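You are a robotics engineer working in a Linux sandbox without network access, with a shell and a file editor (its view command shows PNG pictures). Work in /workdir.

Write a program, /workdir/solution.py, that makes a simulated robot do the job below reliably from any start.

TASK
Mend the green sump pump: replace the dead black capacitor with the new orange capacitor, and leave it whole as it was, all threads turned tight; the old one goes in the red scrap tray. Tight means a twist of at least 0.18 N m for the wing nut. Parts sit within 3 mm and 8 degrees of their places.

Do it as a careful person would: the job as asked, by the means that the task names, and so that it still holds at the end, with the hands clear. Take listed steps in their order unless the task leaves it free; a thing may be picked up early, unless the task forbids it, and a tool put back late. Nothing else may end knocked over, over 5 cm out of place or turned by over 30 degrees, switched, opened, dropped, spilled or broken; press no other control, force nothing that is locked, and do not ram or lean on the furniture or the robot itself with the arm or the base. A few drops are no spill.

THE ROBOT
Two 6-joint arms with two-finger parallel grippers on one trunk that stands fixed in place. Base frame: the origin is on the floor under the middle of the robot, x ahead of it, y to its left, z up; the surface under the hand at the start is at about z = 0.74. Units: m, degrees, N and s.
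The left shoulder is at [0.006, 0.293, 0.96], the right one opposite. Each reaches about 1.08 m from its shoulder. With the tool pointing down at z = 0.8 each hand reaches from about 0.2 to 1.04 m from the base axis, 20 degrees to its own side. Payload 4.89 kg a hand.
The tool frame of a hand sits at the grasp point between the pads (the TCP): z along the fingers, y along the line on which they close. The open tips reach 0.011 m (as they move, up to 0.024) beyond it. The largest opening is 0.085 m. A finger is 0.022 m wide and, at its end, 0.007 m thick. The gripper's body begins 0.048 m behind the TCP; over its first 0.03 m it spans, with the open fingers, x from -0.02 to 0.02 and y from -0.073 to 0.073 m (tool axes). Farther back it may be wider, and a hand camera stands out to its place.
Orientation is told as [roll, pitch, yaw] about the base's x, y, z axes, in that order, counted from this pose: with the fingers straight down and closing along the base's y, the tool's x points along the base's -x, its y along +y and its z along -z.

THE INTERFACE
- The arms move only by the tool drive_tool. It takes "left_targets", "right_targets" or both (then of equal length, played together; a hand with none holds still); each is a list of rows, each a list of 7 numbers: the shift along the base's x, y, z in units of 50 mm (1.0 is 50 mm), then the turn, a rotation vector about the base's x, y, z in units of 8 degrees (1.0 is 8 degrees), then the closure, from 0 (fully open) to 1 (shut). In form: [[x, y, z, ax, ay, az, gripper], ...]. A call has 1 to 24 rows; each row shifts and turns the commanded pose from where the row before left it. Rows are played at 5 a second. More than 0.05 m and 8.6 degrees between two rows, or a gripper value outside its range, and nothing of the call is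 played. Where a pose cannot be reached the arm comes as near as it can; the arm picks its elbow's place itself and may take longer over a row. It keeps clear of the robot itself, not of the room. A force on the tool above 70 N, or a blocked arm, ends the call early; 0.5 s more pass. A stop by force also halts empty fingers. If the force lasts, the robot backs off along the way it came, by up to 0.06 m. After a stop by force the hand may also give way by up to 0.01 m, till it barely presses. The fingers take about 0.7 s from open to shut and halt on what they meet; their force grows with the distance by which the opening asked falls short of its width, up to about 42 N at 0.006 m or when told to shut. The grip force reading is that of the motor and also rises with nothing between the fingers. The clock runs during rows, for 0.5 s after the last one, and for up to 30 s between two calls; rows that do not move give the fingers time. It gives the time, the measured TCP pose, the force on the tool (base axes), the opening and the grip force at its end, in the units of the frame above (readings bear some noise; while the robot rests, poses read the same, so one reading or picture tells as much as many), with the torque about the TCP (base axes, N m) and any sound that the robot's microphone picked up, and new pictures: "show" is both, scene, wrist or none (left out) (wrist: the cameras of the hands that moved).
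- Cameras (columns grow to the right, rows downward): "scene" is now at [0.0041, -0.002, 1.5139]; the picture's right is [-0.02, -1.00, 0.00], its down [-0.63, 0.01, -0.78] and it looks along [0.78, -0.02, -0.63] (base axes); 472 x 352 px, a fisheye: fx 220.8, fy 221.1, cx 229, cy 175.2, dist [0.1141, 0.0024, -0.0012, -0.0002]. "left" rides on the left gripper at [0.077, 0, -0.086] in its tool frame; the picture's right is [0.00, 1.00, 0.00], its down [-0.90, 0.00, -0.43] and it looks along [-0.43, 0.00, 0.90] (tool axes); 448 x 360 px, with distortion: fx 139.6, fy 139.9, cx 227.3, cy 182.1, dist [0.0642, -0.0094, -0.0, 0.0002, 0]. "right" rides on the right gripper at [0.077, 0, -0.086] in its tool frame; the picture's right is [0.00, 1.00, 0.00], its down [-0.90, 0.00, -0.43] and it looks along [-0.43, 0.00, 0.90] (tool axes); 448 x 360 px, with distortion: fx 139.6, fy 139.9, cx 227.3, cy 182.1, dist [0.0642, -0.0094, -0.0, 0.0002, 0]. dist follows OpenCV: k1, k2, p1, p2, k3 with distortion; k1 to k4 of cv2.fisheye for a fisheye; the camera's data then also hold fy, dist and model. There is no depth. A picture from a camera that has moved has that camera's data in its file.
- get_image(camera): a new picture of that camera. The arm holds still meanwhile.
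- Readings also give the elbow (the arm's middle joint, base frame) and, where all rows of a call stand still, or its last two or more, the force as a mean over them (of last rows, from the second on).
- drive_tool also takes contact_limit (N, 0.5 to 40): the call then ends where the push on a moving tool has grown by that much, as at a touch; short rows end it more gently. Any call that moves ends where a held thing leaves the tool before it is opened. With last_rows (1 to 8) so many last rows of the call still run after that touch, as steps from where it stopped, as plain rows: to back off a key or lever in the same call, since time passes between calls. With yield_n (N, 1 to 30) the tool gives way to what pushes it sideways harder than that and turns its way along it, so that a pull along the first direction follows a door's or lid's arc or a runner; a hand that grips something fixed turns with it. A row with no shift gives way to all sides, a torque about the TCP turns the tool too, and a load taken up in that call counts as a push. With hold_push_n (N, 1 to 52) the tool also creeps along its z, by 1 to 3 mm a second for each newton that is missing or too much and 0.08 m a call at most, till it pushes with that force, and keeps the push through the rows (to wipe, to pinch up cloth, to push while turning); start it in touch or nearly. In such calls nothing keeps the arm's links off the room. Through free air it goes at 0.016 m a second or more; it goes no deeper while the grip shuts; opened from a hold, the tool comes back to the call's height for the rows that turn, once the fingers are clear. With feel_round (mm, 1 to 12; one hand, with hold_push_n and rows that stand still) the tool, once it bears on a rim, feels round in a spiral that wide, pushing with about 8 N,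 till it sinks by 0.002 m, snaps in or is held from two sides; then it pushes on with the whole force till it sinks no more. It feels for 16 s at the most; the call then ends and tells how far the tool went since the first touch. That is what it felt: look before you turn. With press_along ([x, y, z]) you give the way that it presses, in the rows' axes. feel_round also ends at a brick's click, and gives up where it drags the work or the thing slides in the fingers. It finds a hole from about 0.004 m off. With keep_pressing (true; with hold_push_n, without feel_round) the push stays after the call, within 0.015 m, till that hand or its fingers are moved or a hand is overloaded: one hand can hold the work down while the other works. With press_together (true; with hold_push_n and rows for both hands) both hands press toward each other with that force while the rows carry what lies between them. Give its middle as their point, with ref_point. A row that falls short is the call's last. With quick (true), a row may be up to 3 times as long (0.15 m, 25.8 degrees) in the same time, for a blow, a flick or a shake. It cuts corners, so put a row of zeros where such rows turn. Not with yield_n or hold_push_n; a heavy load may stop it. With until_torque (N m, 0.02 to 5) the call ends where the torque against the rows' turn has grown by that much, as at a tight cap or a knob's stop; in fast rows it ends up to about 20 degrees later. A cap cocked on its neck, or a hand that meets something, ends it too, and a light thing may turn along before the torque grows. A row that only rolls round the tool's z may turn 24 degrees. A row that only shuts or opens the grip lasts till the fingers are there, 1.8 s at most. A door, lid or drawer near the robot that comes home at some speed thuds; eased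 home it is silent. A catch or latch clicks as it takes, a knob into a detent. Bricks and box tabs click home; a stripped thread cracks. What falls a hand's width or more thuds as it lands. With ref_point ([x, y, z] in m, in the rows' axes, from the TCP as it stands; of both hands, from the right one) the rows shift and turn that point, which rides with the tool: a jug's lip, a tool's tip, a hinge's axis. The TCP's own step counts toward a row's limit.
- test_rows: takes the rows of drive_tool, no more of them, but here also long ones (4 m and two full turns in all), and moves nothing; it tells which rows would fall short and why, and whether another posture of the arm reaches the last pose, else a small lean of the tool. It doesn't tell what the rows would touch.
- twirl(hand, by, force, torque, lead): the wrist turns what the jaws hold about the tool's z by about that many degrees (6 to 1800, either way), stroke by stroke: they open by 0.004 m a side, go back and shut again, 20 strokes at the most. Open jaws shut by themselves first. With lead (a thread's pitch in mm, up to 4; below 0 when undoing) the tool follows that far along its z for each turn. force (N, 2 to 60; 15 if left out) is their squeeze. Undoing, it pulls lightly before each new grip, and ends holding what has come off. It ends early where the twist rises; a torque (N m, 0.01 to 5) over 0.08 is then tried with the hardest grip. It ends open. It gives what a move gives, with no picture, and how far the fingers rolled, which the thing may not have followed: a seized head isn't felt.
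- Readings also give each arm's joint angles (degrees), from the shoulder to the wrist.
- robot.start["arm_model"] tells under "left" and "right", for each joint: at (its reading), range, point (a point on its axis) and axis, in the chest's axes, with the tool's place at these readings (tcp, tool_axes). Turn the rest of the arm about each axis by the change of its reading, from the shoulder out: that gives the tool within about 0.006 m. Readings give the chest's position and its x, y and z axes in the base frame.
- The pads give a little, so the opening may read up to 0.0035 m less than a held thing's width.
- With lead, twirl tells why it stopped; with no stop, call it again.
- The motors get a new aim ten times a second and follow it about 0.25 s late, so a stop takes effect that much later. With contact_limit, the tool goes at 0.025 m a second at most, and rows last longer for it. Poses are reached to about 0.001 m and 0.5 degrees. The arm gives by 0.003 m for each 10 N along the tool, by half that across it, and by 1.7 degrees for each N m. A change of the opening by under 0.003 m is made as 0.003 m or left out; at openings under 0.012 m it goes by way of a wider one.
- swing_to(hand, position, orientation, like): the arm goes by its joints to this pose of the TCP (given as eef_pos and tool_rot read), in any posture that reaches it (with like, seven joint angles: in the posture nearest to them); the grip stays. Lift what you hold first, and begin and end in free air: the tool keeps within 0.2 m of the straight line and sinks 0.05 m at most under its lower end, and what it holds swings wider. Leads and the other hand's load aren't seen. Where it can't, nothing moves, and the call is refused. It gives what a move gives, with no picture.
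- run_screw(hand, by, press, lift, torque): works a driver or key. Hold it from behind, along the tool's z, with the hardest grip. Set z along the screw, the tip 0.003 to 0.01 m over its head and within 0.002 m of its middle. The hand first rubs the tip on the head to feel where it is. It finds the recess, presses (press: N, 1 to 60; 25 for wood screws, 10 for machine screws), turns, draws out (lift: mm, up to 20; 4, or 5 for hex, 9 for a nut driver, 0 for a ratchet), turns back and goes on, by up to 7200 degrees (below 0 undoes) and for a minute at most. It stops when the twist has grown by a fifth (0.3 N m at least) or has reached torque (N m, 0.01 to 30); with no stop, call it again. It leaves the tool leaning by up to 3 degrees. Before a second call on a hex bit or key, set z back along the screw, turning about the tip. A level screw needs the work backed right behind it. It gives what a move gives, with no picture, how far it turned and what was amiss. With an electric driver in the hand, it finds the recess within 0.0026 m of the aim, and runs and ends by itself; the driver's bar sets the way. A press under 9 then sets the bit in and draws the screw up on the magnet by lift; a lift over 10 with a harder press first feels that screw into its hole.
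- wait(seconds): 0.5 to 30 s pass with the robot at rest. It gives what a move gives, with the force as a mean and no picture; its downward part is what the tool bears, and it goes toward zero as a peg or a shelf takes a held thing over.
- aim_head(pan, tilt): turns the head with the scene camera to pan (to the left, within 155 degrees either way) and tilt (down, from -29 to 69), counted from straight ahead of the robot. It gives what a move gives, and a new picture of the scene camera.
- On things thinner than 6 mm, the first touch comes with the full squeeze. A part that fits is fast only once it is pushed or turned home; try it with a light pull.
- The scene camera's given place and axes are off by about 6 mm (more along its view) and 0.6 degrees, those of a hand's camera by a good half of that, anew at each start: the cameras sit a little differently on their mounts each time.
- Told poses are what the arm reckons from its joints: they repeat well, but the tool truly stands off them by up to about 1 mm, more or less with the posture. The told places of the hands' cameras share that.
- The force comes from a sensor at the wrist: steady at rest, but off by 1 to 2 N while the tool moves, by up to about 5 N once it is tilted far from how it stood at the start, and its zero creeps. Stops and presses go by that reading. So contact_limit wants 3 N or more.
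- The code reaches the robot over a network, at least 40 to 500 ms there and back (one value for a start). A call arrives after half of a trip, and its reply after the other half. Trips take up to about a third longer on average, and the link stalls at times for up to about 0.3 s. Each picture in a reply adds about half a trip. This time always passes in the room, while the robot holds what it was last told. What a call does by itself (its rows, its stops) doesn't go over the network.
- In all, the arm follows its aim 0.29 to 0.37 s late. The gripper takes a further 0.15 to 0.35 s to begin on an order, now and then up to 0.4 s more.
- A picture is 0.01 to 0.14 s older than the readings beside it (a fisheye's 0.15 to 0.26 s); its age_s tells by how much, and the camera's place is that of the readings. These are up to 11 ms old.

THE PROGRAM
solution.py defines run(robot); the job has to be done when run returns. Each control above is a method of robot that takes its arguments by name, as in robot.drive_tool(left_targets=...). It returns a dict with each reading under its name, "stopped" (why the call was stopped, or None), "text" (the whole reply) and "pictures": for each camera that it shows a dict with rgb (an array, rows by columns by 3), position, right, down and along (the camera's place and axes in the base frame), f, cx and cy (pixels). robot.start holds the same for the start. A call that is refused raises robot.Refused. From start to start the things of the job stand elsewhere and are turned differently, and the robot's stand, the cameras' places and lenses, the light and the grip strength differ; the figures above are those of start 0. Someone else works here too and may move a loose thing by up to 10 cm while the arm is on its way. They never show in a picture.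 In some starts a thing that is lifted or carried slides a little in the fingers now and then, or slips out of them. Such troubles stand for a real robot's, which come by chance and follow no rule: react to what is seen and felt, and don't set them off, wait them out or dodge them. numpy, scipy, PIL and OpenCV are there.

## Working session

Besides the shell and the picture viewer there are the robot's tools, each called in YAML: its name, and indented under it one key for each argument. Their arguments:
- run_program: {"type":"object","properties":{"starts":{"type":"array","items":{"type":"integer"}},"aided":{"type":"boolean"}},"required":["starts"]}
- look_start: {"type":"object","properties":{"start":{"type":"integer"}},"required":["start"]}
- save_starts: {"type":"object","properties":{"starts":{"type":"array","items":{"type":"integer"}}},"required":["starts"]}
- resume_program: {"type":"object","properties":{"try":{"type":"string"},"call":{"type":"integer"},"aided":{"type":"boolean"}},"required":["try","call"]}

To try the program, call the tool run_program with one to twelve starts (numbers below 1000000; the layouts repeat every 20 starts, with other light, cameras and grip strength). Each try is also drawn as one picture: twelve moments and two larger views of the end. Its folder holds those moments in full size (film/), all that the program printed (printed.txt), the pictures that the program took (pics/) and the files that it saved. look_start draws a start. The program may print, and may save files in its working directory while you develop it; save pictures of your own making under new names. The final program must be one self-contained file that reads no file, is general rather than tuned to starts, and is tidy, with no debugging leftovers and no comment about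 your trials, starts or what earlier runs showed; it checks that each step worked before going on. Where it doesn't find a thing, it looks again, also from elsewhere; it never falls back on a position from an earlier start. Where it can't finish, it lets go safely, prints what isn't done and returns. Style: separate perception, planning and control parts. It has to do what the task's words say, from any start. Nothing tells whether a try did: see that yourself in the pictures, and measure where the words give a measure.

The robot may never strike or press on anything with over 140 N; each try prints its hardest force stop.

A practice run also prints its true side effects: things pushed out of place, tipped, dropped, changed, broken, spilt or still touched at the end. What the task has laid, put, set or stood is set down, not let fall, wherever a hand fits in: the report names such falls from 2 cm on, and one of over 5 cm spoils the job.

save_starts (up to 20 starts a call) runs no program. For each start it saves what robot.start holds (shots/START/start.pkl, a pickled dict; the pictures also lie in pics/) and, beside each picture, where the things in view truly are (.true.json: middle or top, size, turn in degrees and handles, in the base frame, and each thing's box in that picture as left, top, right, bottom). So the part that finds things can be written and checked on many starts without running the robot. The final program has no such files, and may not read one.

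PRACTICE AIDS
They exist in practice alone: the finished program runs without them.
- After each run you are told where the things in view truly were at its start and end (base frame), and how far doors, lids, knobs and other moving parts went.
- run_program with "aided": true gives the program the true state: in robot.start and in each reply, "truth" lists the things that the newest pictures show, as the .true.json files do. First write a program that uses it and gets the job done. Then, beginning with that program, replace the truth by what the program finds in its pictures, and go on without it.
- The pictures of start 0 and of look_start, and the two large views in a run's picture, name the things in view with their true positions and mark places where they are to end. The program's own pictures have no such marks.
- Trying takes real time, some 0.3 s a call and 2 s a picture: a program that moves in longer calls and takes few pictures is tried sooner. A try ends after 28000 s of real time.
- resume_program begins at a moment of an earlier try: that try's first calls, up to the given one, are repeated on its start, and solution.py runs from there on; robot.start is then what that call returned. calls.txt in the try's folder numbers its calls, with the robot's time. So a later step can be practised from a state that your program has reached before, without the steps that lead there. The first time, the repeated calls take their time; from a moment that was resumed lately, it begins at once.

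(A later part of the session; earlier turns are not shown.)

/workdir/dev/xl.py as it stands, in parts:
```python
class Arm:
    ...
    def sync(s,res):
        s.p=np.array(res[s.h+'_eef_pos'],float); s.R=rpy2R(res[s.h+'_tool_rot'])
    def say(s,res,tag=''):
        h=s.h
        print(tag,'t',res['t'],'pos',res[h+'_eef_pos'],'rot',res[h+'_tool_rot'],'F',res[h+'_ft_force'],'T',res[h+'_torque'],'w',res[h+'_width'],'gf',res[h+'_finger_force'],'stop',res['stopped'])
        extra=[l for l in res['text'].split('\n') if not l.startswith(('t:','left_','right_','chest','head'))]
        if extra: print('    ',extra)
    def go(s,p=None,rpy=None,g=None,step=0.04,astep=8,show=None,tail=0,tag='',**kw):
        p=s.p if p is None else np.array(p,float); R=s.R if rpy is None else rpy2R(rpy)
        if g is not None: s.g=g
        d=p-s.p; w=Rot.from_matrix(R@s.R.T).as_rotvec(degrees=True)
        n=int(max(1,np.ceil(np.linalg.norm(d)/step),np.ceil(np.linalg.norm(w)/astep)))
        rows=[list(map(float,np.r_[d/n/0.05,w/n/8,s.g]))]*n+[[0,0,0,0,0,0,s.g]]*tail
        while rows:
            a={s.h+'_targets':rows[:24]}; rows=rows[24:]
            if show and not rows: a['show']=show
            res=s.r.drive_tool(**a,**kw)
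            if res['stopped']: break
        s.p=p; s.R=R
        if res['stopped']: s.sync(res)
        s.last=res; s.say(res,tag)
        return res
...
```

View /workdir/pics/a.png

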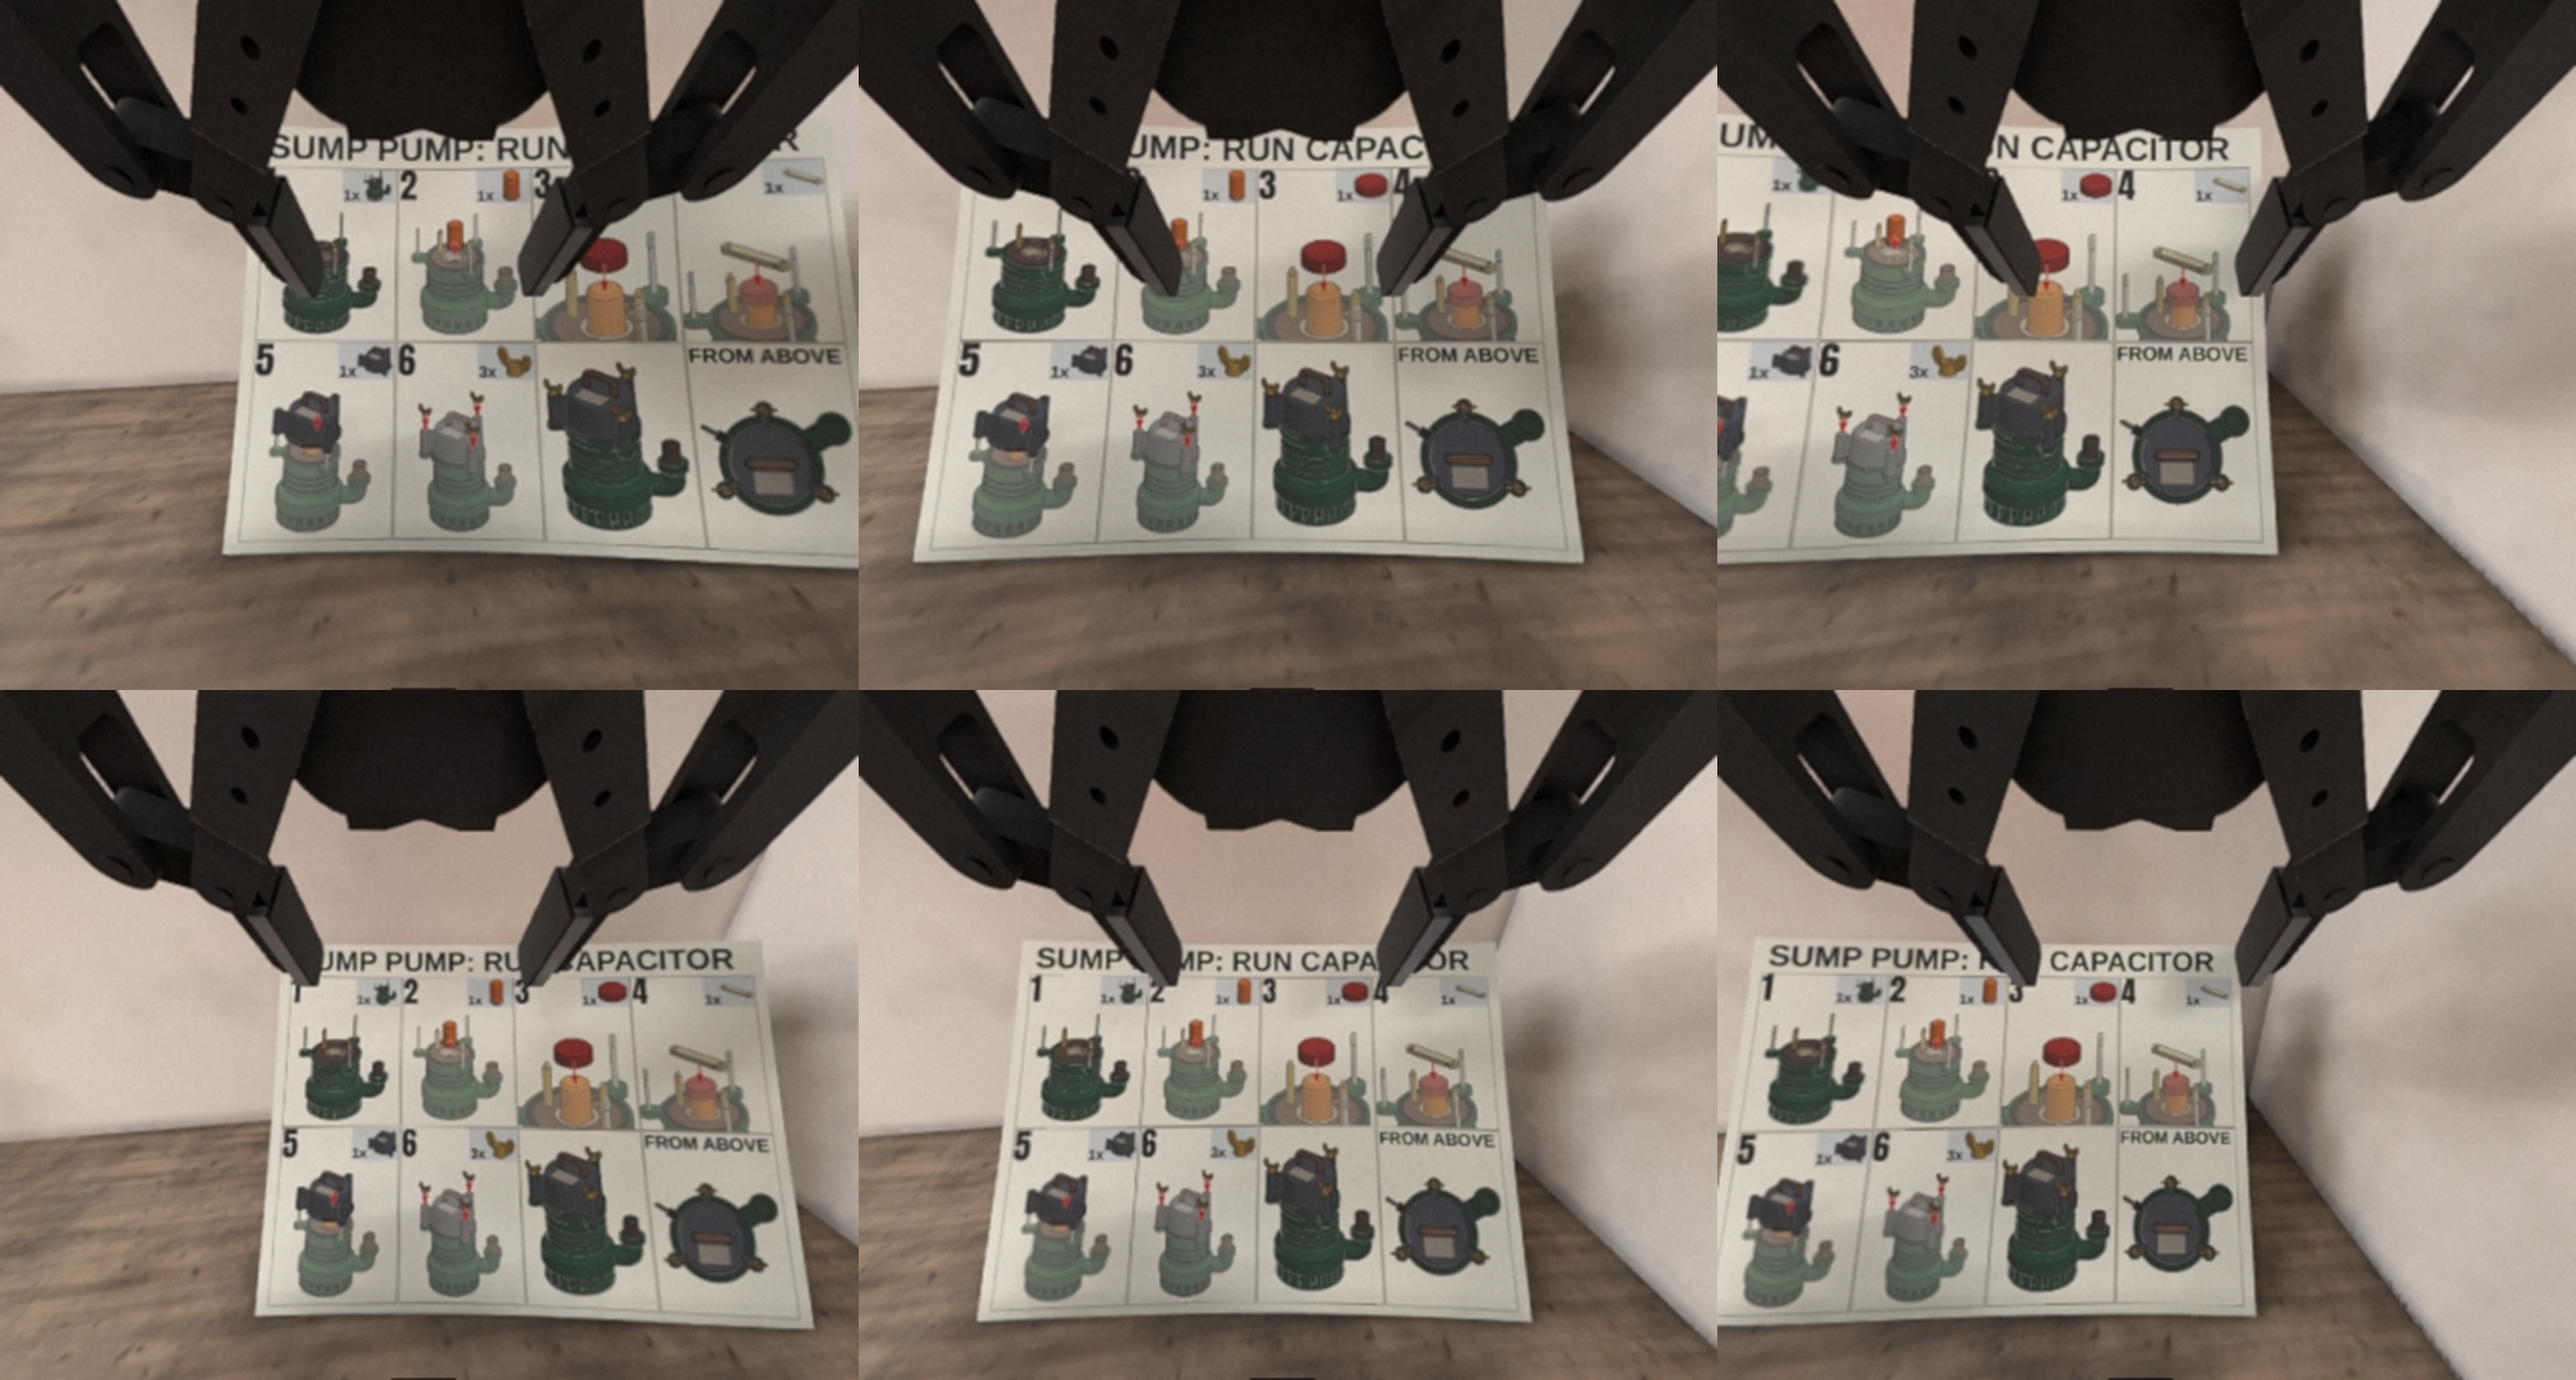

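View /workdir/pics/b.png

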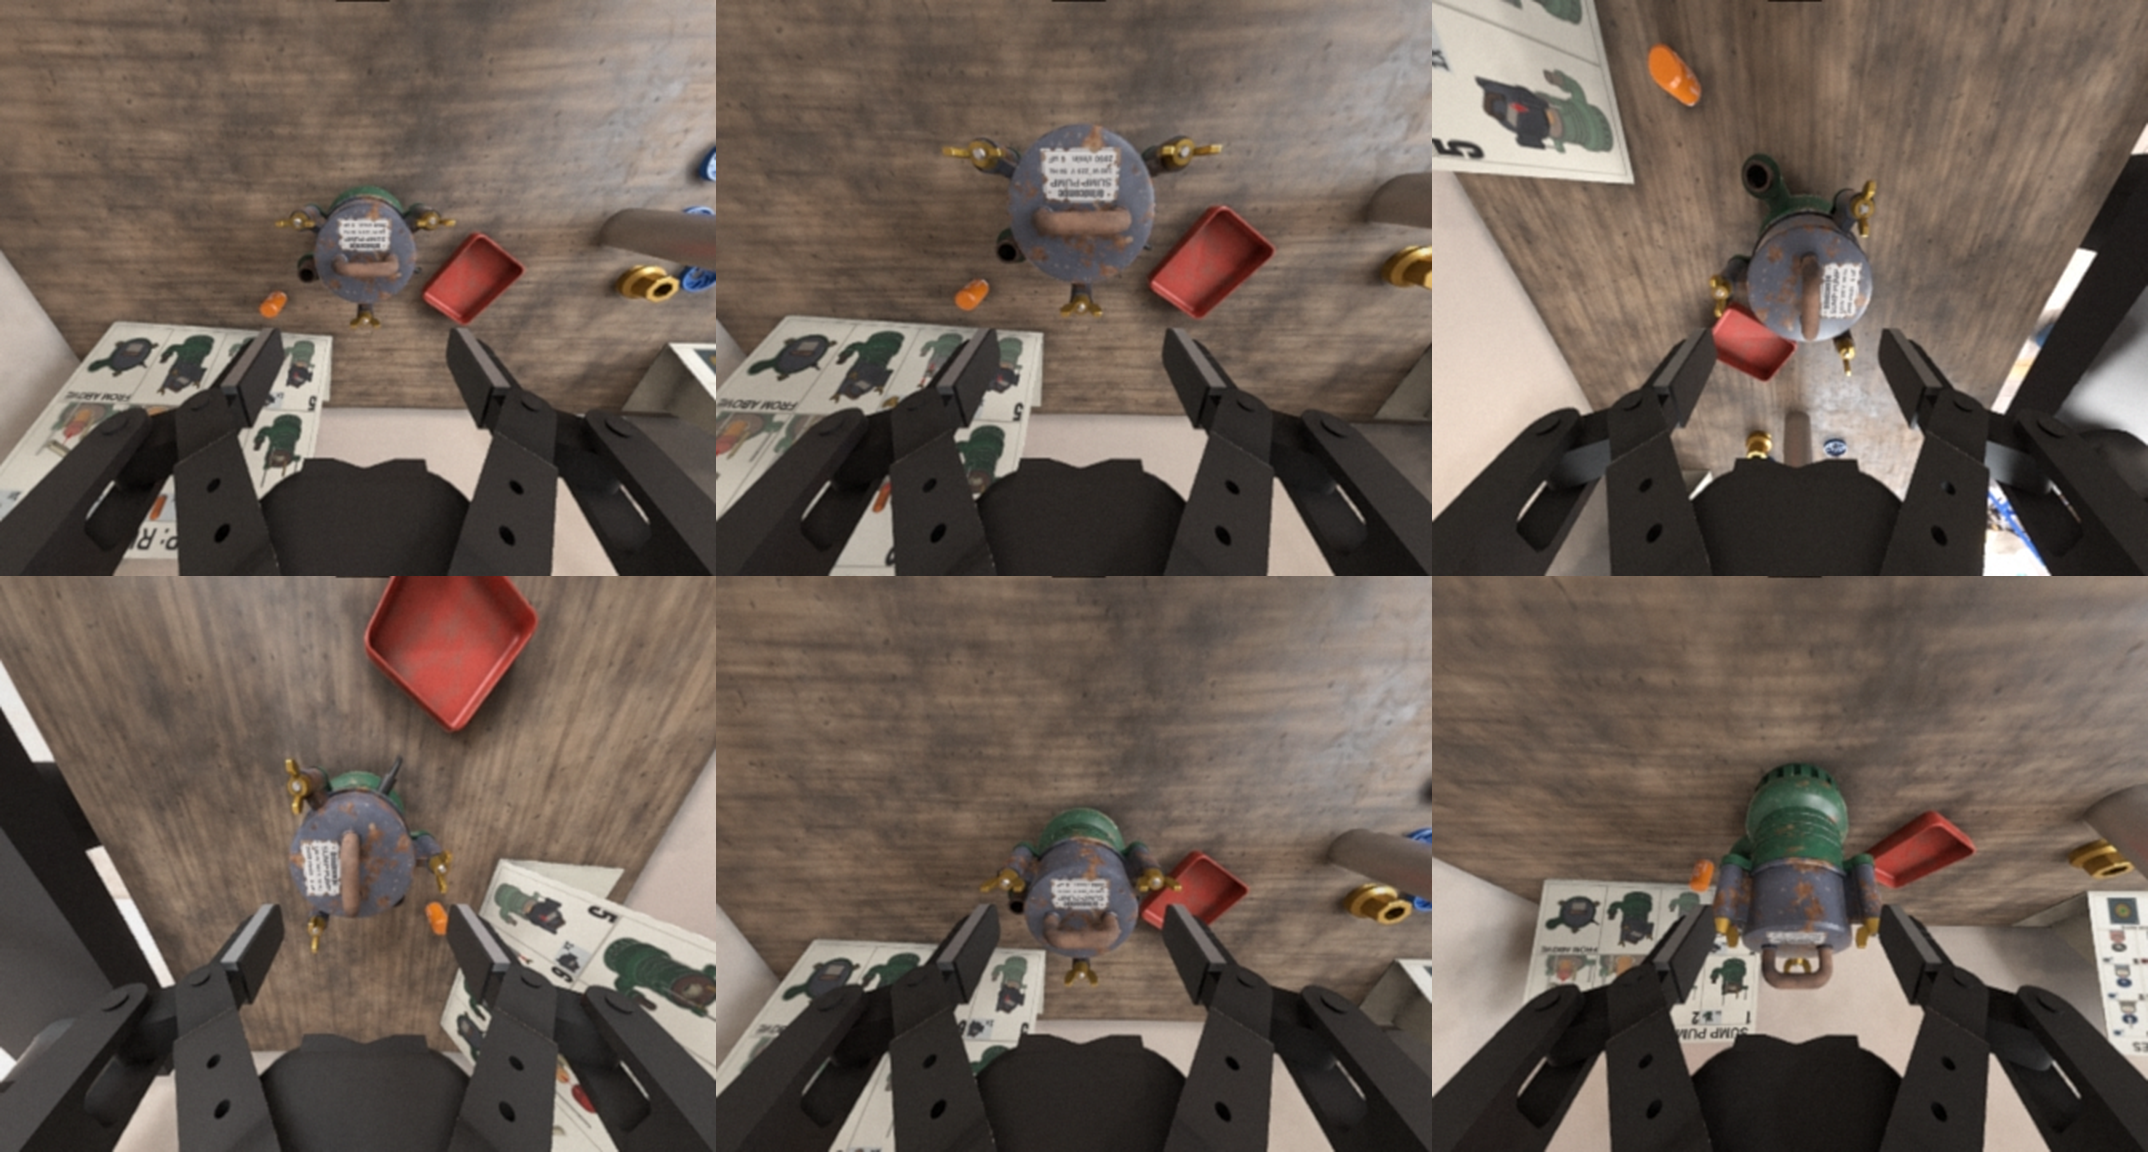

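```bash
cd /workdir && python3 - <<'E'
from PIL import Image
P='runs/003_start5/pics/'
a=Image.open(P+'004_right.png').rotate(180).crop((200,85,380,185)).resize((1260,700),Image.BICUBIC)
b=Image.open(P+'013_right.png').crop((135,65,325,205)).resize((1140,840),Image.BICUBIC)
c=Image.open(P+'021_right.png').crop((165,110,295,265)).resize((650,775),Image.BICUBIC)
d=Image.open(P+'025_right.png').crop((180,140,280,260)).resize((600,720),Image.BICUBIC)
W=Image.new('RGB',(1900,1540)); W.paste(a,(0,0)); W.paste(b,(0,700)); W.paste(c,(1200,750)); W.paste(d,(1280,0)); W.save('pics/a.png')
E
```

```text
(no output)
```

View /workdir/pics/a.png

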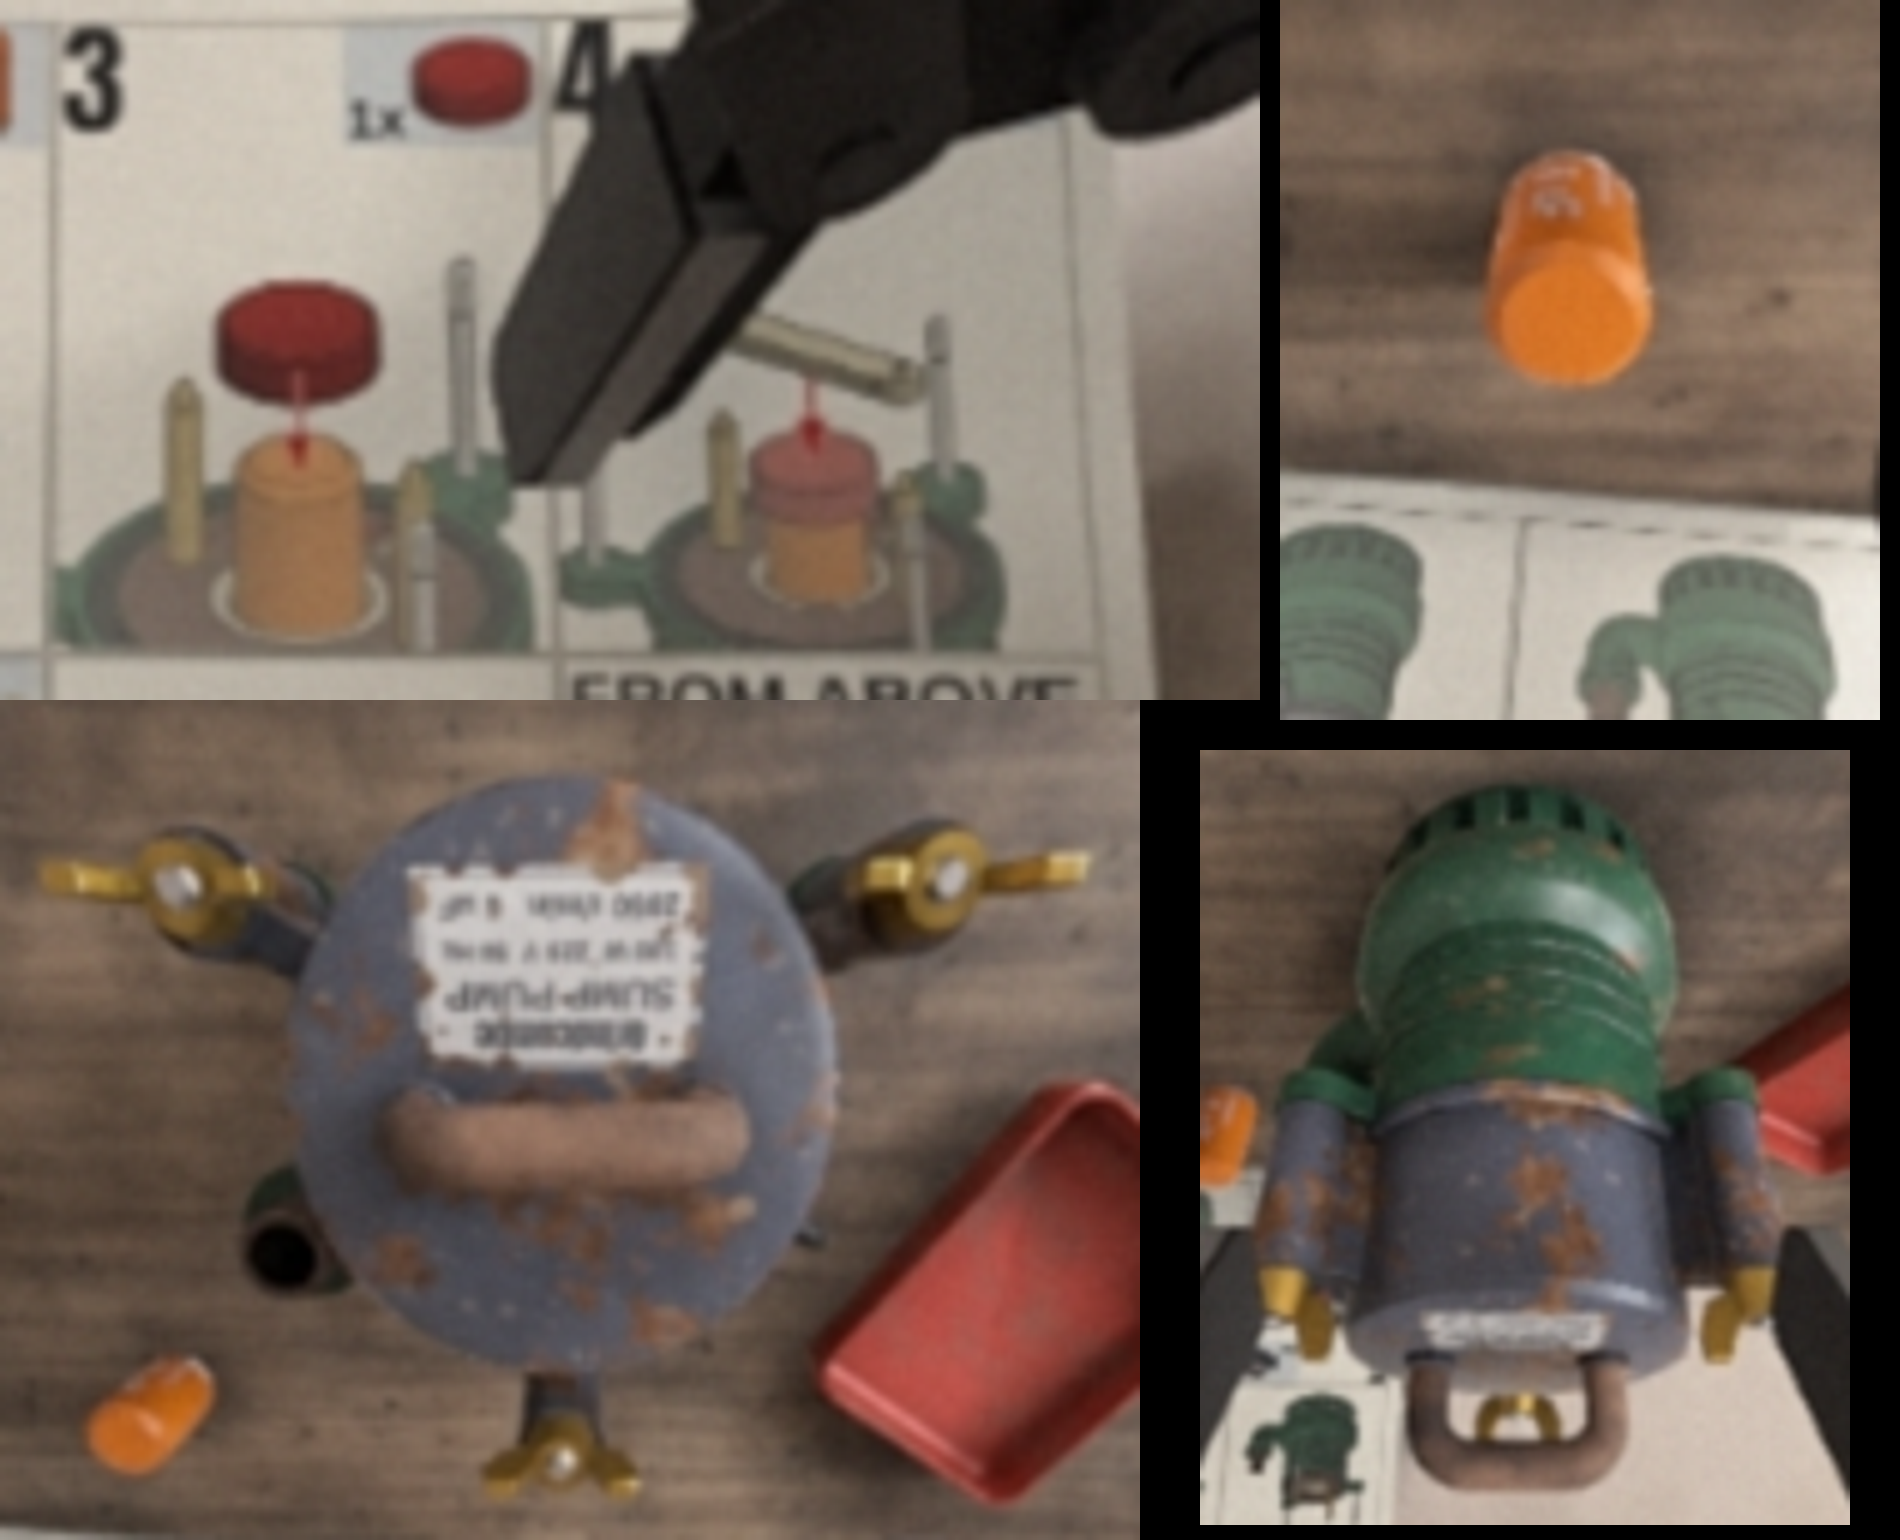

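```bash
cd /workdir && cat >> dev/xl.py <<'E'
def G(w): return float(np.clip(1-w/0.085,0,1))
def truth(res,*names):
    for t in res.get('truth',[]):
        if not names or any(n in t['name'] for n in names): print('   T',t)
E
sed -i "s/('t:','left_','right_','chest','head')/('t:','left_','right_','chest','head','right joints','left joints')/" dev/xl.py
cat > dev/e1.py <<'E'
def run(robot):
    a=Arm(robot,'right')
    a.go([0.45,-0.15,0.79],[0,0,0])
    for w in (0.085,0.05,0.032,0.015,0.0):
        a.go([0.45,-0.15,0.775],g=G(w),tail=5)
        a.go([0.45,-0.15,0.74],step=0.002,contact_limit=4,tag='table %g'%w)
    a.go([0.45,-0.15,1.0])
    a.go([0.565,0.02,1.0],[0,0,90]); a.go([0.565,0.02,0.97])
    a.go([0.565,0.02,0.93],step=0.002,contact_limit=4,tag='covertop')
    a.go([0.565,0.02,1.0])
    a.go([0.561,-0.039,1.0],[0,0,0],g=G(0.042),tail=4,show='wrist')
    a.go([0.561,-0.039,0.955],step=0.004,contact_limit=4,show='wrist')
    r=a.go(g=G(0.029),tail=5,show='wrist'); truth(r,'nut')
    for k in range(3):
        r=robot.twirl(hand='right',by=-360,force=15,lead=-1.0); a.say(r,'twirl'); a.sync(r); print(r.keys())
        r=robot.get_image(camera='right'); truth(r,'nut','pump')
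E
cat dev/base.py dev/xl.py dev/e1.py > solution.py
```

```text
(no output)
```

run_program:
  starts: [5]
  aided: true

```text
start 5: the program ran to its end; ended at 148 s after 25 calls; force stops 0; side effects: none; picture: runs/004_start5/film.png
truly, at the start (base frame, m): new orange capacitor middle [0.728, -0.149, 0.767], turned 16.0 degrees; sump pump cover middle [0.607, 0.02, 0.918], turned -90.0 degrees; wing nut middle [0.663, 0.02, 0.93], turned -90.0 degrees; wing nut middle [0.561, 0.079, 0.93], turned -90.0 degrees; wing nut middle [0.561, -0.039, 0.93], turned -90.0 degrees; red scrap tray top [0.689, 0.204, 0.744], turned -125.0 degrees
truly, at the end (base frame, m): new orange capacitor middle [0.728, -0.149, 0.767], turned 16.0 degrees; sump pump cover middle [0.607, 0.02, 0.918], turned -90.0 degrees; wing nut middle [0.663, 0.02, 0.93], turned -90.0 degrees; wing nut middle [0.561, 0.079, 0.93], turned -90.0 degrees; wing nut middle [0.561, -0.039, 0.933], turned -90.0 degrees; red scrap tray top [0.689, 0.204, 0.744], turned -125.0 degrees; green sump pump middle [0.604, 0.008, 0.836], turned -90.0 degrees; red scrap tray middle [0.689, 0.204, 0.755], turned -125.0 degrees; leaflet middle [0.896, -0.271, 0.873], turned -96.0 degrees
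torque', 'left_width', 'left_finger_force', 'left_joint angles', 'left_elbow', 'right_eef_pos', 'right_tool_rot', 'right_ft_force', 'right_mean force', 'right_torque', 'right_width', 'right_finger_force', 'right_joint angles', 'right_elbow', 'chest position', 'chest axes', 'head pan, tilt', 'fingers rolled', 'strokes', 'truth', 'pictures'])
   T {'name': 'sump pump cover', 'centre': [0.607, 0.02, 0.918], 'size': [0.137, 0.132, 0.092], 'yaw': -90.0, 'tilt': 0, 'foot_top_z': [0.872, 0.964], 'handles': [[0.595, 0.02, 0.956]]}
   T {'name': 'wing nut', 'centre': [0.663, 0.02, 0.93], 'size': [0.032, 0.015, 0.02], 'yaw': -90.0, 'tilt': 0, 'foot_top_z': [0.92, 0.94]}
   T {'name': 'wing nut', 'centre': [0.561, 0.079, 0.93], 'size': [0.032, 0.015, 0.02], 'yaw': -90.0, 'tilt': 0, 'foot_top_z': [0.92, 0.94]}
   T {'name': 'wing nut', 'centre': [0.561, -0.039, 0.932], 'size': [0.032, 0.015, 0.02], 'yaw': -90.0, 'tilt': 0, 'foot_top_z': [0.922, 0.942]}
   T {'name': 'green sump pump', 'centre': [0.604, 0.008, 0.836], 'size': [0.186, 0.141, 0.192], 'yaw': -90.0, 'tilt': 0, 'foot_top_z': [0.74, 0.932]}
twirl t 147.8 pos [0.5612, -0.039, 0.9576] rot [0.0, 0.1, 179.7] F [-0.2, 0.4, 0.0] T [-0.06, -0.02, 0.0] w 0.0476 gf 0.1 stop None
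     ['fingers rolled: -360.0', 'strokes: 3']
dict_keys(['stopped', 'text', 't', 'left_eef_pos', 'left_tool_rot', 'left_ft_force', 'left_mean force', 'left_torque', 'left_width', 'left_finger_force', 'left_joint angles', 'left_elbow', 'right_eef_pos', 'right_tool_rot', 'right_ft_force', 'right_mean force', 'right_torque', 'right_width', 'right_finger_force', 'right_joint angles', 'right_elbow', 'chest position', 'chest axes', 'head pan, tilt', 'fingers rolled', 'strokes', 'truth', 'pictures'])
   T {'name': 'sump pump cover', 'centre': [0.607, 0.02, 0.918], 'size': [0.137, 0.132, 0.092], 'yaw': -90.0, 'tilt': 0, 'foot_top_z': [0.872, 0.964], 'handles': [[0.595, 0.02, 0.956]]}
   T {'name': 'wing nut', 'centre': [0.663, 0.02, 0.93], 'size': [0.032, 0.015, 0.02], 'yaw': -90.0, 'tilt': 0, 'foot_top_z': [0.92, 0.94]}
   T {'name': 'wing nut', 'centre': [0.561, 0.079, 0.93], 'size': [0.032, 0.015, 0.02], 'yaw': -90.0, 'tilt': 0, 'foot_top_z': [0.92, 0.94]}
   T {'name': 'wing nut', 'centre': [0.561, -0.039, 0.933], 'size': [0.032, 0.015, 0.02], 'yaw': -90.0, 'tilt': 0, 'foot_top_z': [0.923, 0.943]}
   T {'name': 'green sump pump', 'centre': [0.604, 0.008, 0.836], 'size': [0.186, 0.141, 0.192], 'yaw': -90.0, 'tilt': 0, 'foot_top_z': [0.74, 0.932]}
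```

```bash
cd /workdir && d=$(ls -d runs/* | tail -1); cat $d/printed.txt | cut -c1-600; ls $d/pics
```

```text
 t 3.0 pos [0.4495, -0.15, 0.7907] rot [0.0, 0.0, 0.0] F [0.1, -0.1, 0.6] T [0.03, 0.01, 0.03] w 0.0853 gf 0.1 stop None
 t 5.1 pos [0.45, -0.1502, 0.7755] rot [0.0, 0.0, 0.0] F [0.0, -0.3, 0.9] T [0.07, -0.01, 0.02] w 0.0853 gf 0.1 stop None
table 0.085 t 9.0 pos [0.4504, -0.1499, 0.7505] rot [0.0, 0.0, 0.0] F [0.2, 0.0, 1.1] T [0.02, 0.01, 0.05] w 0.0853 gf 0.3 stop stopped in row 15 (right hand): the force on the tool changed by as much as was asked; the commanded pose now lies on the row's line, as far along as the tool got
     ["stopped in row 15 (right hand): the force on the tool changed by as much as was asked; the commanded pose now lies on the row's line, as far along as the tool got"]
 t 11.1 pos [0.4492, -0.1509, 0.7751] rot [0.0, 0.0, 0.0] F [0.3, 0.4, -0.5] T [-0.05, 0.02, 0.0] w 0.0499 gf 0.1 stop None
table 0.05 t 14.1 pos [0.4495, -0.1506, 0.7604] rot [0.0, 0.0, 0.0] F [0.0, 0.5, 1.1] T [-0.05, 0.01, 0.02] w 0.0499 gf 0.0 stop stopped in row 10 (right hand): the force on the tool changed by as much as was asked; the commanded pose now lies on the row's line, as far along as the tool got
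     ["stopped in row 10 (right hand): the force on the tool changed by as much as was asked; the commanded pose now lies on the row's line, as far along as the tool got"]
 t 16.2 pos [0.4501, -0.1497, 0.7752] rot [0.0, 0.0, 0.0] F [0.2, 0.1, -0.5] T [0.0, 0.03, -0.01] w 0.0319 gf 0.0 stop None
table 0.032 t 18.8 pos [0.4501, -0.1495, 0.7632] rot [0.0, 0.1, 0.0] F [0.6, 0.0, 0.7] T [0.01, 0.06, 0.02] w 0.0319 gf 0.1 stop stopped in row 9 (right hand): the force on the tool changed by as much as was asked; the commanded pose now lies on the row's line, as far along as the tool got
     ["stopped in row 9 (right hand): the force on the tool changed by as much as was asked; the commanded pose now lies on the row's line, as far along as the tool got"]
 t 20.9 pos [0.4498, -0.1506, 0.7746] rot [0.0, 0.0, 0.0] F [0.2, 0.0, -0.6] T [0.01, 0.03, 0.0] w 0.0151 gf 0.0 stop None
table 0.015 t 23.3 pos [0.4498, -0.1505, 0.764] rot [0.0, 0.0, 0.0] F [0.5, 0.1, 1.2] T [0.02, 0.04, 0.05] w 0.0151 gf 0.0 stop stopped in row 8 (right hand): the force on the tool changed by as much as was asked; the commanded pose now lies on the row's line, as far along as the tool got
     ["stopped in row 8 (right hand): the force on the tool changed by as much as was asked; the commanded pose now lies on the row's line, as far along as the tool got"]
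 t 25.4 pos [0.4497, -0.1496, 0.7745] rot [0.0, 0.1, 0.0] F [0.1, -0.1, -0.2] T [0.03, 0.02, 0.0] w 0.0 gf 27.2 stop None
table 0 t 27.9 pos [0.4499, -0.1495, 0.7637] rot [0.0, 0.1, 0.0] F [-0.2, 0.1, 1.0] T [0.01, -0.04, 0.03] w 0.0 gf 27.3 stop stopped in row 8 (right hand): the force on the tool changed by as much as was asked; the commanded pose now lies on the row's line, as far along as the tool got
     ["stopped in row 8 (right hand): the force on the tool changed by as much as was asked; the commanded pose now lies on the row's line, as far along as the tool got"]
 t 30.0 pos [0.4497, -0.1504, 0.9996] rot [0.0, 0.0, 0.0] F [0.2, 0.2, -0.3] T [-0.02, 0.03, -0.01] w 0.0 gf 27.3 stop None
 t 33.3 pos [0.5654, 0.0203, 0.9994] rot [-0.1, 0.0, 90.0] F [-0.1, -0.1, 0.5] T [0.01, -0.02, 0.01] w 0.0 gf 26.7 stop None
 t 34.4 pos [0.5653, 0.0198, 0.9698] rot [-0.2, -0.1, 89.9] F [0.0, -0.2, 0.3] T [0.06, 0.0, 0.01] w 0.0 gf 27.9 stop None
covertop t 37.5 pos [0.5654, 0.0201, 0.953] rot [-0.2, -0.1, 89.9] F [-0.1, 0.2, 1.1] T [-0.03, 0.02, 0.02] w 0.0 gf 27.3 stop stopped in row 12 (right hand): the force on the tool changed by as much as was asked; the commanded pose now lies on the row's line, as far along as the tool got
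     ["stopped in row 12 (right hand): the force on the tool changed by as much as was asked; the commanded pose now lies on the row's line, as far along as the tool got"]
 t 38.9 pos [0.5649, 0.0199, 0.9996] rot [-0.2, -0.1, 89.9] F [0.5, 0.2, -0.7] T [-0.04, 0.04, -0.01] w 0.0 gf 26.7 stop None
 t 43.0 pos [0.5611, -0.0385, 1.0] rot [0.2, -0.2, 0.2] F [0.2, 0.3, 0.3] T [-0.05, 0.04, 0.02] w 0.0423 gf 0.1 stop None
 t 46.4 pos [0.5613, -0.0384, 0.954] rot [0.2, -0.2, 0.2] F [0.0, 0.0, 0.7] T [0.0, 0.01, 0.03] w 0.0423 gf 0.1 stop None
 t 49.3 pos [0.5613, -0.0389, 0.9543] rot [0.1, -0.2, 0.1] F [0.2, -0.2, 0.5] T [0.01, 0.05, 0.03] w 0.0316 gf 16.5 stop None
   T {'name': 'wing nut', 'centre': [0.663, 0.02, 0.93], 'size': [0.032, 0.015, 0.02], 'yaw': -90.0, 'tilt': 0, 'foot_top_z': [0.92, 0.94]}
   T {'name': 'wing nut', 'centre': [0.561, 0.079, 0.93], 'size': [0.032, 0.015, 0.02], 'yaw': -90.0, 'tilt': 0, 'foot_top_z': [0.92, 0.94]}
   T {'name': 'wing nut', 'centre': [0.561, -0.039, 0.93], 'size': [0.032, 0.015, 0.02], 'yaw': -90.0, 'tilt': 0, 'foot_top_z': [0.92, 0.94]}
twirl t 76.1 pos [0.5608, -0.0392, 0.9553] rot [-0.1, -0.3, 179.9] F [0.7, 0.1, -0.6] T [-0.02, 0.11, 0.0] w 0.0476 gf 0.0 stop None
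     ['fingers rolled: -360.0', 'strokes: 3']
dict_keys(['stopped', 'text', 't', 'left_eef_pos', 'left_tool_rot', 'left_ft_force', 'left_mean force', 'left_torque', 'left_width', 'left_finger_force', 'left_joint angles', 'left_elbow', 'right_eef_pos', 'right_tool_rot', 'right_ft_force', 'right_mean force', 'right_torque', 'right_width', 'right_finger_force', 'right_joint angles', 'right_elbow', 'chest position', 'chest axes', 'head pan, tilt', 'fingers rolled', 'strokes', 'truth', 'pictures'])
   T {'name': 'sump pump cover', 'centre': [0.607, 0.02, 0.918], 'size': [0.137, 0.132, 0.092], 'yaw': -90.0, 'tilt': 0, 'foot_top_z': [0.872, 0.964], 'handles': [[0.595, 0.02, 0.956]]}
   T {'name': 'wing nut', 'centre': [0.663, 0.02, 0.93], 'size': [0.032, 0.015, 0.02], 'yaw': -90.0, 'tilt': 0, 'foot_top_z': [0.92, 0.94]}
   T {'name': 'wing nut', 'centre': [0.561, 0.079, 0.93], 'size': [0.032, 0.015, 0.02], 'yaw': -90.0, 'tilt': 0, 'foot_top_z': [0.92, 0.94]}
   T {'name': 'wing nut', 'centre': [0.561, -0.039, 0.931], 'size': [0.032, 0.015, 0.02], 'yaw': -90.0, 'tilt': 0, 'foot_top_z': [0.921, 0.941]}
   T {'name': 'green sump pump', 'centre': [0.604, 0.008, 0.836], 'size': [0.186, 0.141, 0.192], 'yaw': -90.0, 'tilt': 0, 'foot_top_z': [0.74, 0.932]}
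twirl t 111.7 pos [0.5606, -0.0389, 0.9562] rot [0.3, -0.1, 179.9] F [0.3, -0.1, 0.0] T [0.0, 0.04, 0.0] w 0.0476 gf 0.0 stop None
     ['fingers rolled: -360.0', 'strokes: 3']
dict_keys(['stopped', 'text', 't', 'left_eef_pos', 'left_tool_rot', 'left_ft_force', 'left_mean force', 'left_torque', 'left_width', 'left_finger_force', 'left_joint angles', 'left_elbow', 'right_eef_pos', 'right_tool_rot', 'right_ft_force', 'right_mean force', 'right_torque', 'right_width', 'right_finger_force', 'right_joint angles', 'right_elbow', 'chest position', 'chest axes', 'head pan, tilt', 'fingers rolled', 'strokes', 'truth', 'pictures'])
   T {'name': 'sump pump cover', 'centre': [0.607, 0.02, 0.918], 'size': [0.137, 0.132, 0.092], 'yaw': -90.0, 'tilt': 0, 'foot_top_z': [0.872, 0.964], 'handles': [[0.595, 0.02, 0.956]]}
   T {'name': 'wing nut', 'centre': [0.663, 0.02, 0.93], 'size': [0.032, 0.015, 0.02], 'yaw': -90.0, 'tilt': 0, 'foot_top_z': [0.92, 0.94]}
   T {'name': 'wing nut', 'centre': [0.561, 0.079, 0.93], 'size': [0.032, 0.015, 0.02], 'yaw': -90.0, 'tilt': 0, 'foot_top_z': [0.92, 0.94]}
   T {'name': 'wing nut', 'centre': [0.561, -0.039, 0.932], 'size': [0.032, 0.015, 0.02], 'yaw': -90.0, 'tilt': 0, 'foot_top_z': [0.922, 0.942]}
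   T {'name': 'green sump pump', 'centre': [0.604, 0.008, 0.836], 'size': [0.186, 0.141, 0.192], 'yaw': -90.0, 'tilt': 0, 'foot_top_z': [0.74, 0.932]}
twirl t 147.8 pos [0.5612, -0.039, 0.9576] rot [0.0, 0.1, 179.7] F [-0.2, 0.4, 0.0] T [-0.06, -0.02, 0.0] w 0.0476 gf 0.1 stop None
     ['fingers rolled: -360.0', 'strokes: 3']
dict_keys(['stopped', 'text', 't', 'left_eef_pos', 'left_tool_rot', 'left_ft_force', 'left_mean force', 'left_torque', 'left_width', 'left_finger_force', 'left_joint angles', 'left_elbow', 'right_eef_pos', 'right_tool_rot', 'right_ft_force', 'right_mean force', 'right_torque', 'right_width', 'right_finger_force', 'right_joint angles', 'right_elbow', 'chest position', 'chest axes', 'head pan, tilt', 'fingers rolled', 'strokes', 'truth', 'pictures'])
   T {'name': 'sump pump cover', 'centre': [0.607, 0.02, 0.918], 'size': [0.137, 0.132, 0.092], 'yaw': -90.0, 'tilt': 0, 'foot_top_z': [0.872, 0.964], 'handles': [[0.595, 0.02, 0.956]]}
   T {'name': 'wing nut', 'centre': [0.663, 0.02, 0.93], 'size': [0.032, 0.015, 0.02], 'yaw': -90.0, 'tilt': 0, 'foot_top_z': [0.92, 0.94]}
   T {'name': 'wing nut', 'centre': [0.561, 0.079, 0.93], 'size': [0.032, 0.015, 0.02], 'yaw': -90.0, 'tilt': 0, 'foot_top_z': [0.92, 0.94]}
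   T {'name': 'wing nut', 'centre': [0.561, -0.039, 0.933], 'size': [0.032, 0.015, 0.02], 'yaw': -90.0, 'tilt': 0, 'foot_top_z': [0.923, 0.943]}
   T {'name': 'green sump pump', 'centre': [0.604, 0.008, 0.836], 'size': [0.186, 0.141, 0.192], 'yaw': -90.0, 'tilt': 0, 'foot_top_z': [0.74, 0.932]}
000_left.json
000_left.png
000_right.json
000_right.png
000_scene.json
000_scene.png
023_right.json
023_right.png
025_right.json
025_right.png
026_right.json
026_right.png
030_right.json
030_right.png
033_right.json
033_right.png
036_right.json
036_right.png
```

```bash
cd /workdir && python3 - <<'E'
s=open('dev/xl.py').read()
a=s.index("    def say("); b=s.index("    def go(")
s=s[:a]+'''    def say(s,res,tag=''):
        h=s.h
        if tag is None: return
        extra=[l[:150] for l in res['text'].split('\\n') if not l.startswith(('t:','left_','right_','chest','head','right joints','left joints','stopped in row'))]
        print(tag,'t',res['t'],'p',res[h+'_eef_pos'],'r',res[h+'_tool_rot'],'F',res[h+'_ft_force'],'T',res[h+'_torque'],'w',res[h+'_width'],'gf',res[h+'_finger_force'],(res['stopped'] or '')[:70],extra or '')
'''+s[b:]
s=s.replace("tag='',**kw","tag=None,**kw").replace("print('   T',t)","print('   T',t['name'],t.get('centre',t.get('top')),t['size'],t['yaw'],t.get('tilt'),t.get('foot_top_z'),t.get('handles',''))")
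s=s.replace("s.last=res; s.say(res,tag)","s.last=res; s.say(res,tag or ('STOP' if res['stopped'] else None))")
open('dev/xl.py','w').write(s)
E
cat > dev/e1.py <<'E'
def run(robot):
    import time
    a=Arm(robot,'right')
    for k in range(4):
        t0=time.time()
        r=robot.twirl(hand='right',by=-720,force=15,lead=-1.0); a.say(r,'twirl'); a.sync(r); print(time.time()-t0)
        w=r['right_width']
        r=robot.get_image(camera='right'); truth(r,'nut')
        if w<0.035: break
E
cat dev/base.py dev/xl.py dev/e1.py > solution.py
```

```text
(no output)
```

resume_program:
  try: "runs/004_start5"
  call: 25
  aided: true

```text
start 5: the program ran to its end; ended at 261 s after 4 calls; force stops 0; side effects: sump nut3 is still touched; picture: runs/005_start5/film.png
truly, at the start (base frame, m): new orange capacitor middle [0.728, -0.149, 0.767], turned 16.0 degrees; sump pump cover middle [0.607, 0.02, 0.918], turned -90.0 degrees; wing nut middle [0.663, 0.02, 0.93], turned -90.0 degrees; wing nut middle [0.561, 0.079, 0.93], turned -90.0 degrees; wing nut middle [0.561, -0.039, 0.93], turned -90.0 degrees; red scrap tray top [0.689, 0.204, 0.744], turned -125.0 degrees
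truly, at the end (base frame, m): new orange capacitor middle [0.728, -0.149, 0.767], turned 16.0 degrees; sump pump cover middle [0.607, 0.02, 0.918], turned -90.0 degrees; wing nut middle [0.663, 0.02, 0.93], turned -90.0 degrees; wing nut middle [0.561, 0.079, 0.93], turned -90.0 degrees; wing nut middle [0.561, -0.039, 0.942], turned 90.0 degrees; red scrap tray top [0.689, 0.204, 0.744], turned -125.0 degrees; green sump pump middle [0.604, 0.008, 0.836], turned -90.0 degrees; red scrap tray middle [0.689, 0.204, 0.755], turned -125.0 degrees; leaflet middle [0.896, -0.271, 0.873], turned -96.0 degrees
twirl t 212.7 p [0.5611, -0.0392, 0.96] r [-0.4, -0.2, 179.3] F [0.2, 0.2, -0.1] T [-0.03, 0.02, 0.0] w 0.0473 gf 0.1  ['fingers rolled: -720.0', 'strokes: 5']
34.48877811431885
   T wing nut [0.663, 0.02, 0.93] [0.032, 0.015, 0.02] -90.0 0 [0.92, 0.94] 
   T wing nut [0.561, 0.079, 0.93] [0.032, 0.015, 0.02] -90.0 0 [0.92, 0.94] 
   T wing nut [0.561, -0.039, 0.935] [0.032, 0.015, 0.02] -90.0 0 [0.925, 0.945] 
twirl t 260.1 p [0.5615, -0.0388, 0.9681] r [-0.2, -0.5, 179.4] F [0.2, 0.2, -0.4] T [-0.02, 0.05, 0.0] w 0.0313 gf 36.2 it has come off its thread and is still held ['fingers rolled: -540.0', 'strokes: 4', 'stopped: it has come off its thread and is still held']
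26.950183868408203
   T wing nut [0.663, 0.02, 0.93] [0.032, 0.015, 0.02] -90.0 0 [0.92, 0.94] 
   T wing nut [0.561, 0.079, 0.93] [0.032, 0.015, 0.02] -90.0 0 [0.92, 0.94] 
   T wing nut [0.561, -0.039, 0.942] [0.032, 0.015, 0.02] 90.0 1 [0.932, 0.952]
```

```bash
cd /workdir && d=$(ls -d runs/* | tail -1); echo $d; cat $d/printed.txt | cut -c1-400; ls $d/pics | tr '\n' ' '
```

```text
runs/005_start5
twirl t 212.7 p [0.5611, -0.0392, 0.96] r [-0.4, -0.2, 179.3] F [0.2, 0.2, -0.1] T [-0.03, 0.02, 0.0] w 0.0473 gf 0.1  ['fingers rolled: -720.0', 'strokes: 5']
34.48877811431885
   T wing nut [0.663, 0.02, 0.93] [0.032, 0.015, 0.02] -90.0 0 [0.92, 0.94] 
   T wing nut [0.561, 0.079, 0.93] [0.032, 0.015, 0.02] -90.0 0 [0.92, 0.94] 
   T wing nut [0.561, -0.039, 0.935] [0.032, 0.015, 0.02] -90.0 0 [0.925, 0.945] 
twirl t 260.1 p [0.5615, -0.0388, 0.9681] r [-0.2, -0.5, 179.4] F [0.2, 0.2, -0.4] T [-0.02, 0.05, 0.0] w 0.0313 gf 36.2 it has come off its thread and is still held ['fingers rolled: -540.0', 'strokes: 4', 'stopped: it has come off its thread and is still held']
26.950183868408203
   T wing nut [0.663, 0.02, 0.93] [0.032, 0.015, 0.02] -90.0 0 [0.92, 0.94] 
   T wing nut [0.561, 0.079, 0.93] [0.032, 0.015, 0.02] -90.0 0 [0.92, 0.94] 
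   T wing nut [0.561, -0.039, 0.942] [0.032, 0.015, 0.02] 90.0 1 [0.932, 0.952] 
037_right.json 037_right.png 040_right.json 040_right.png 043_right.json 043_right.png 
```

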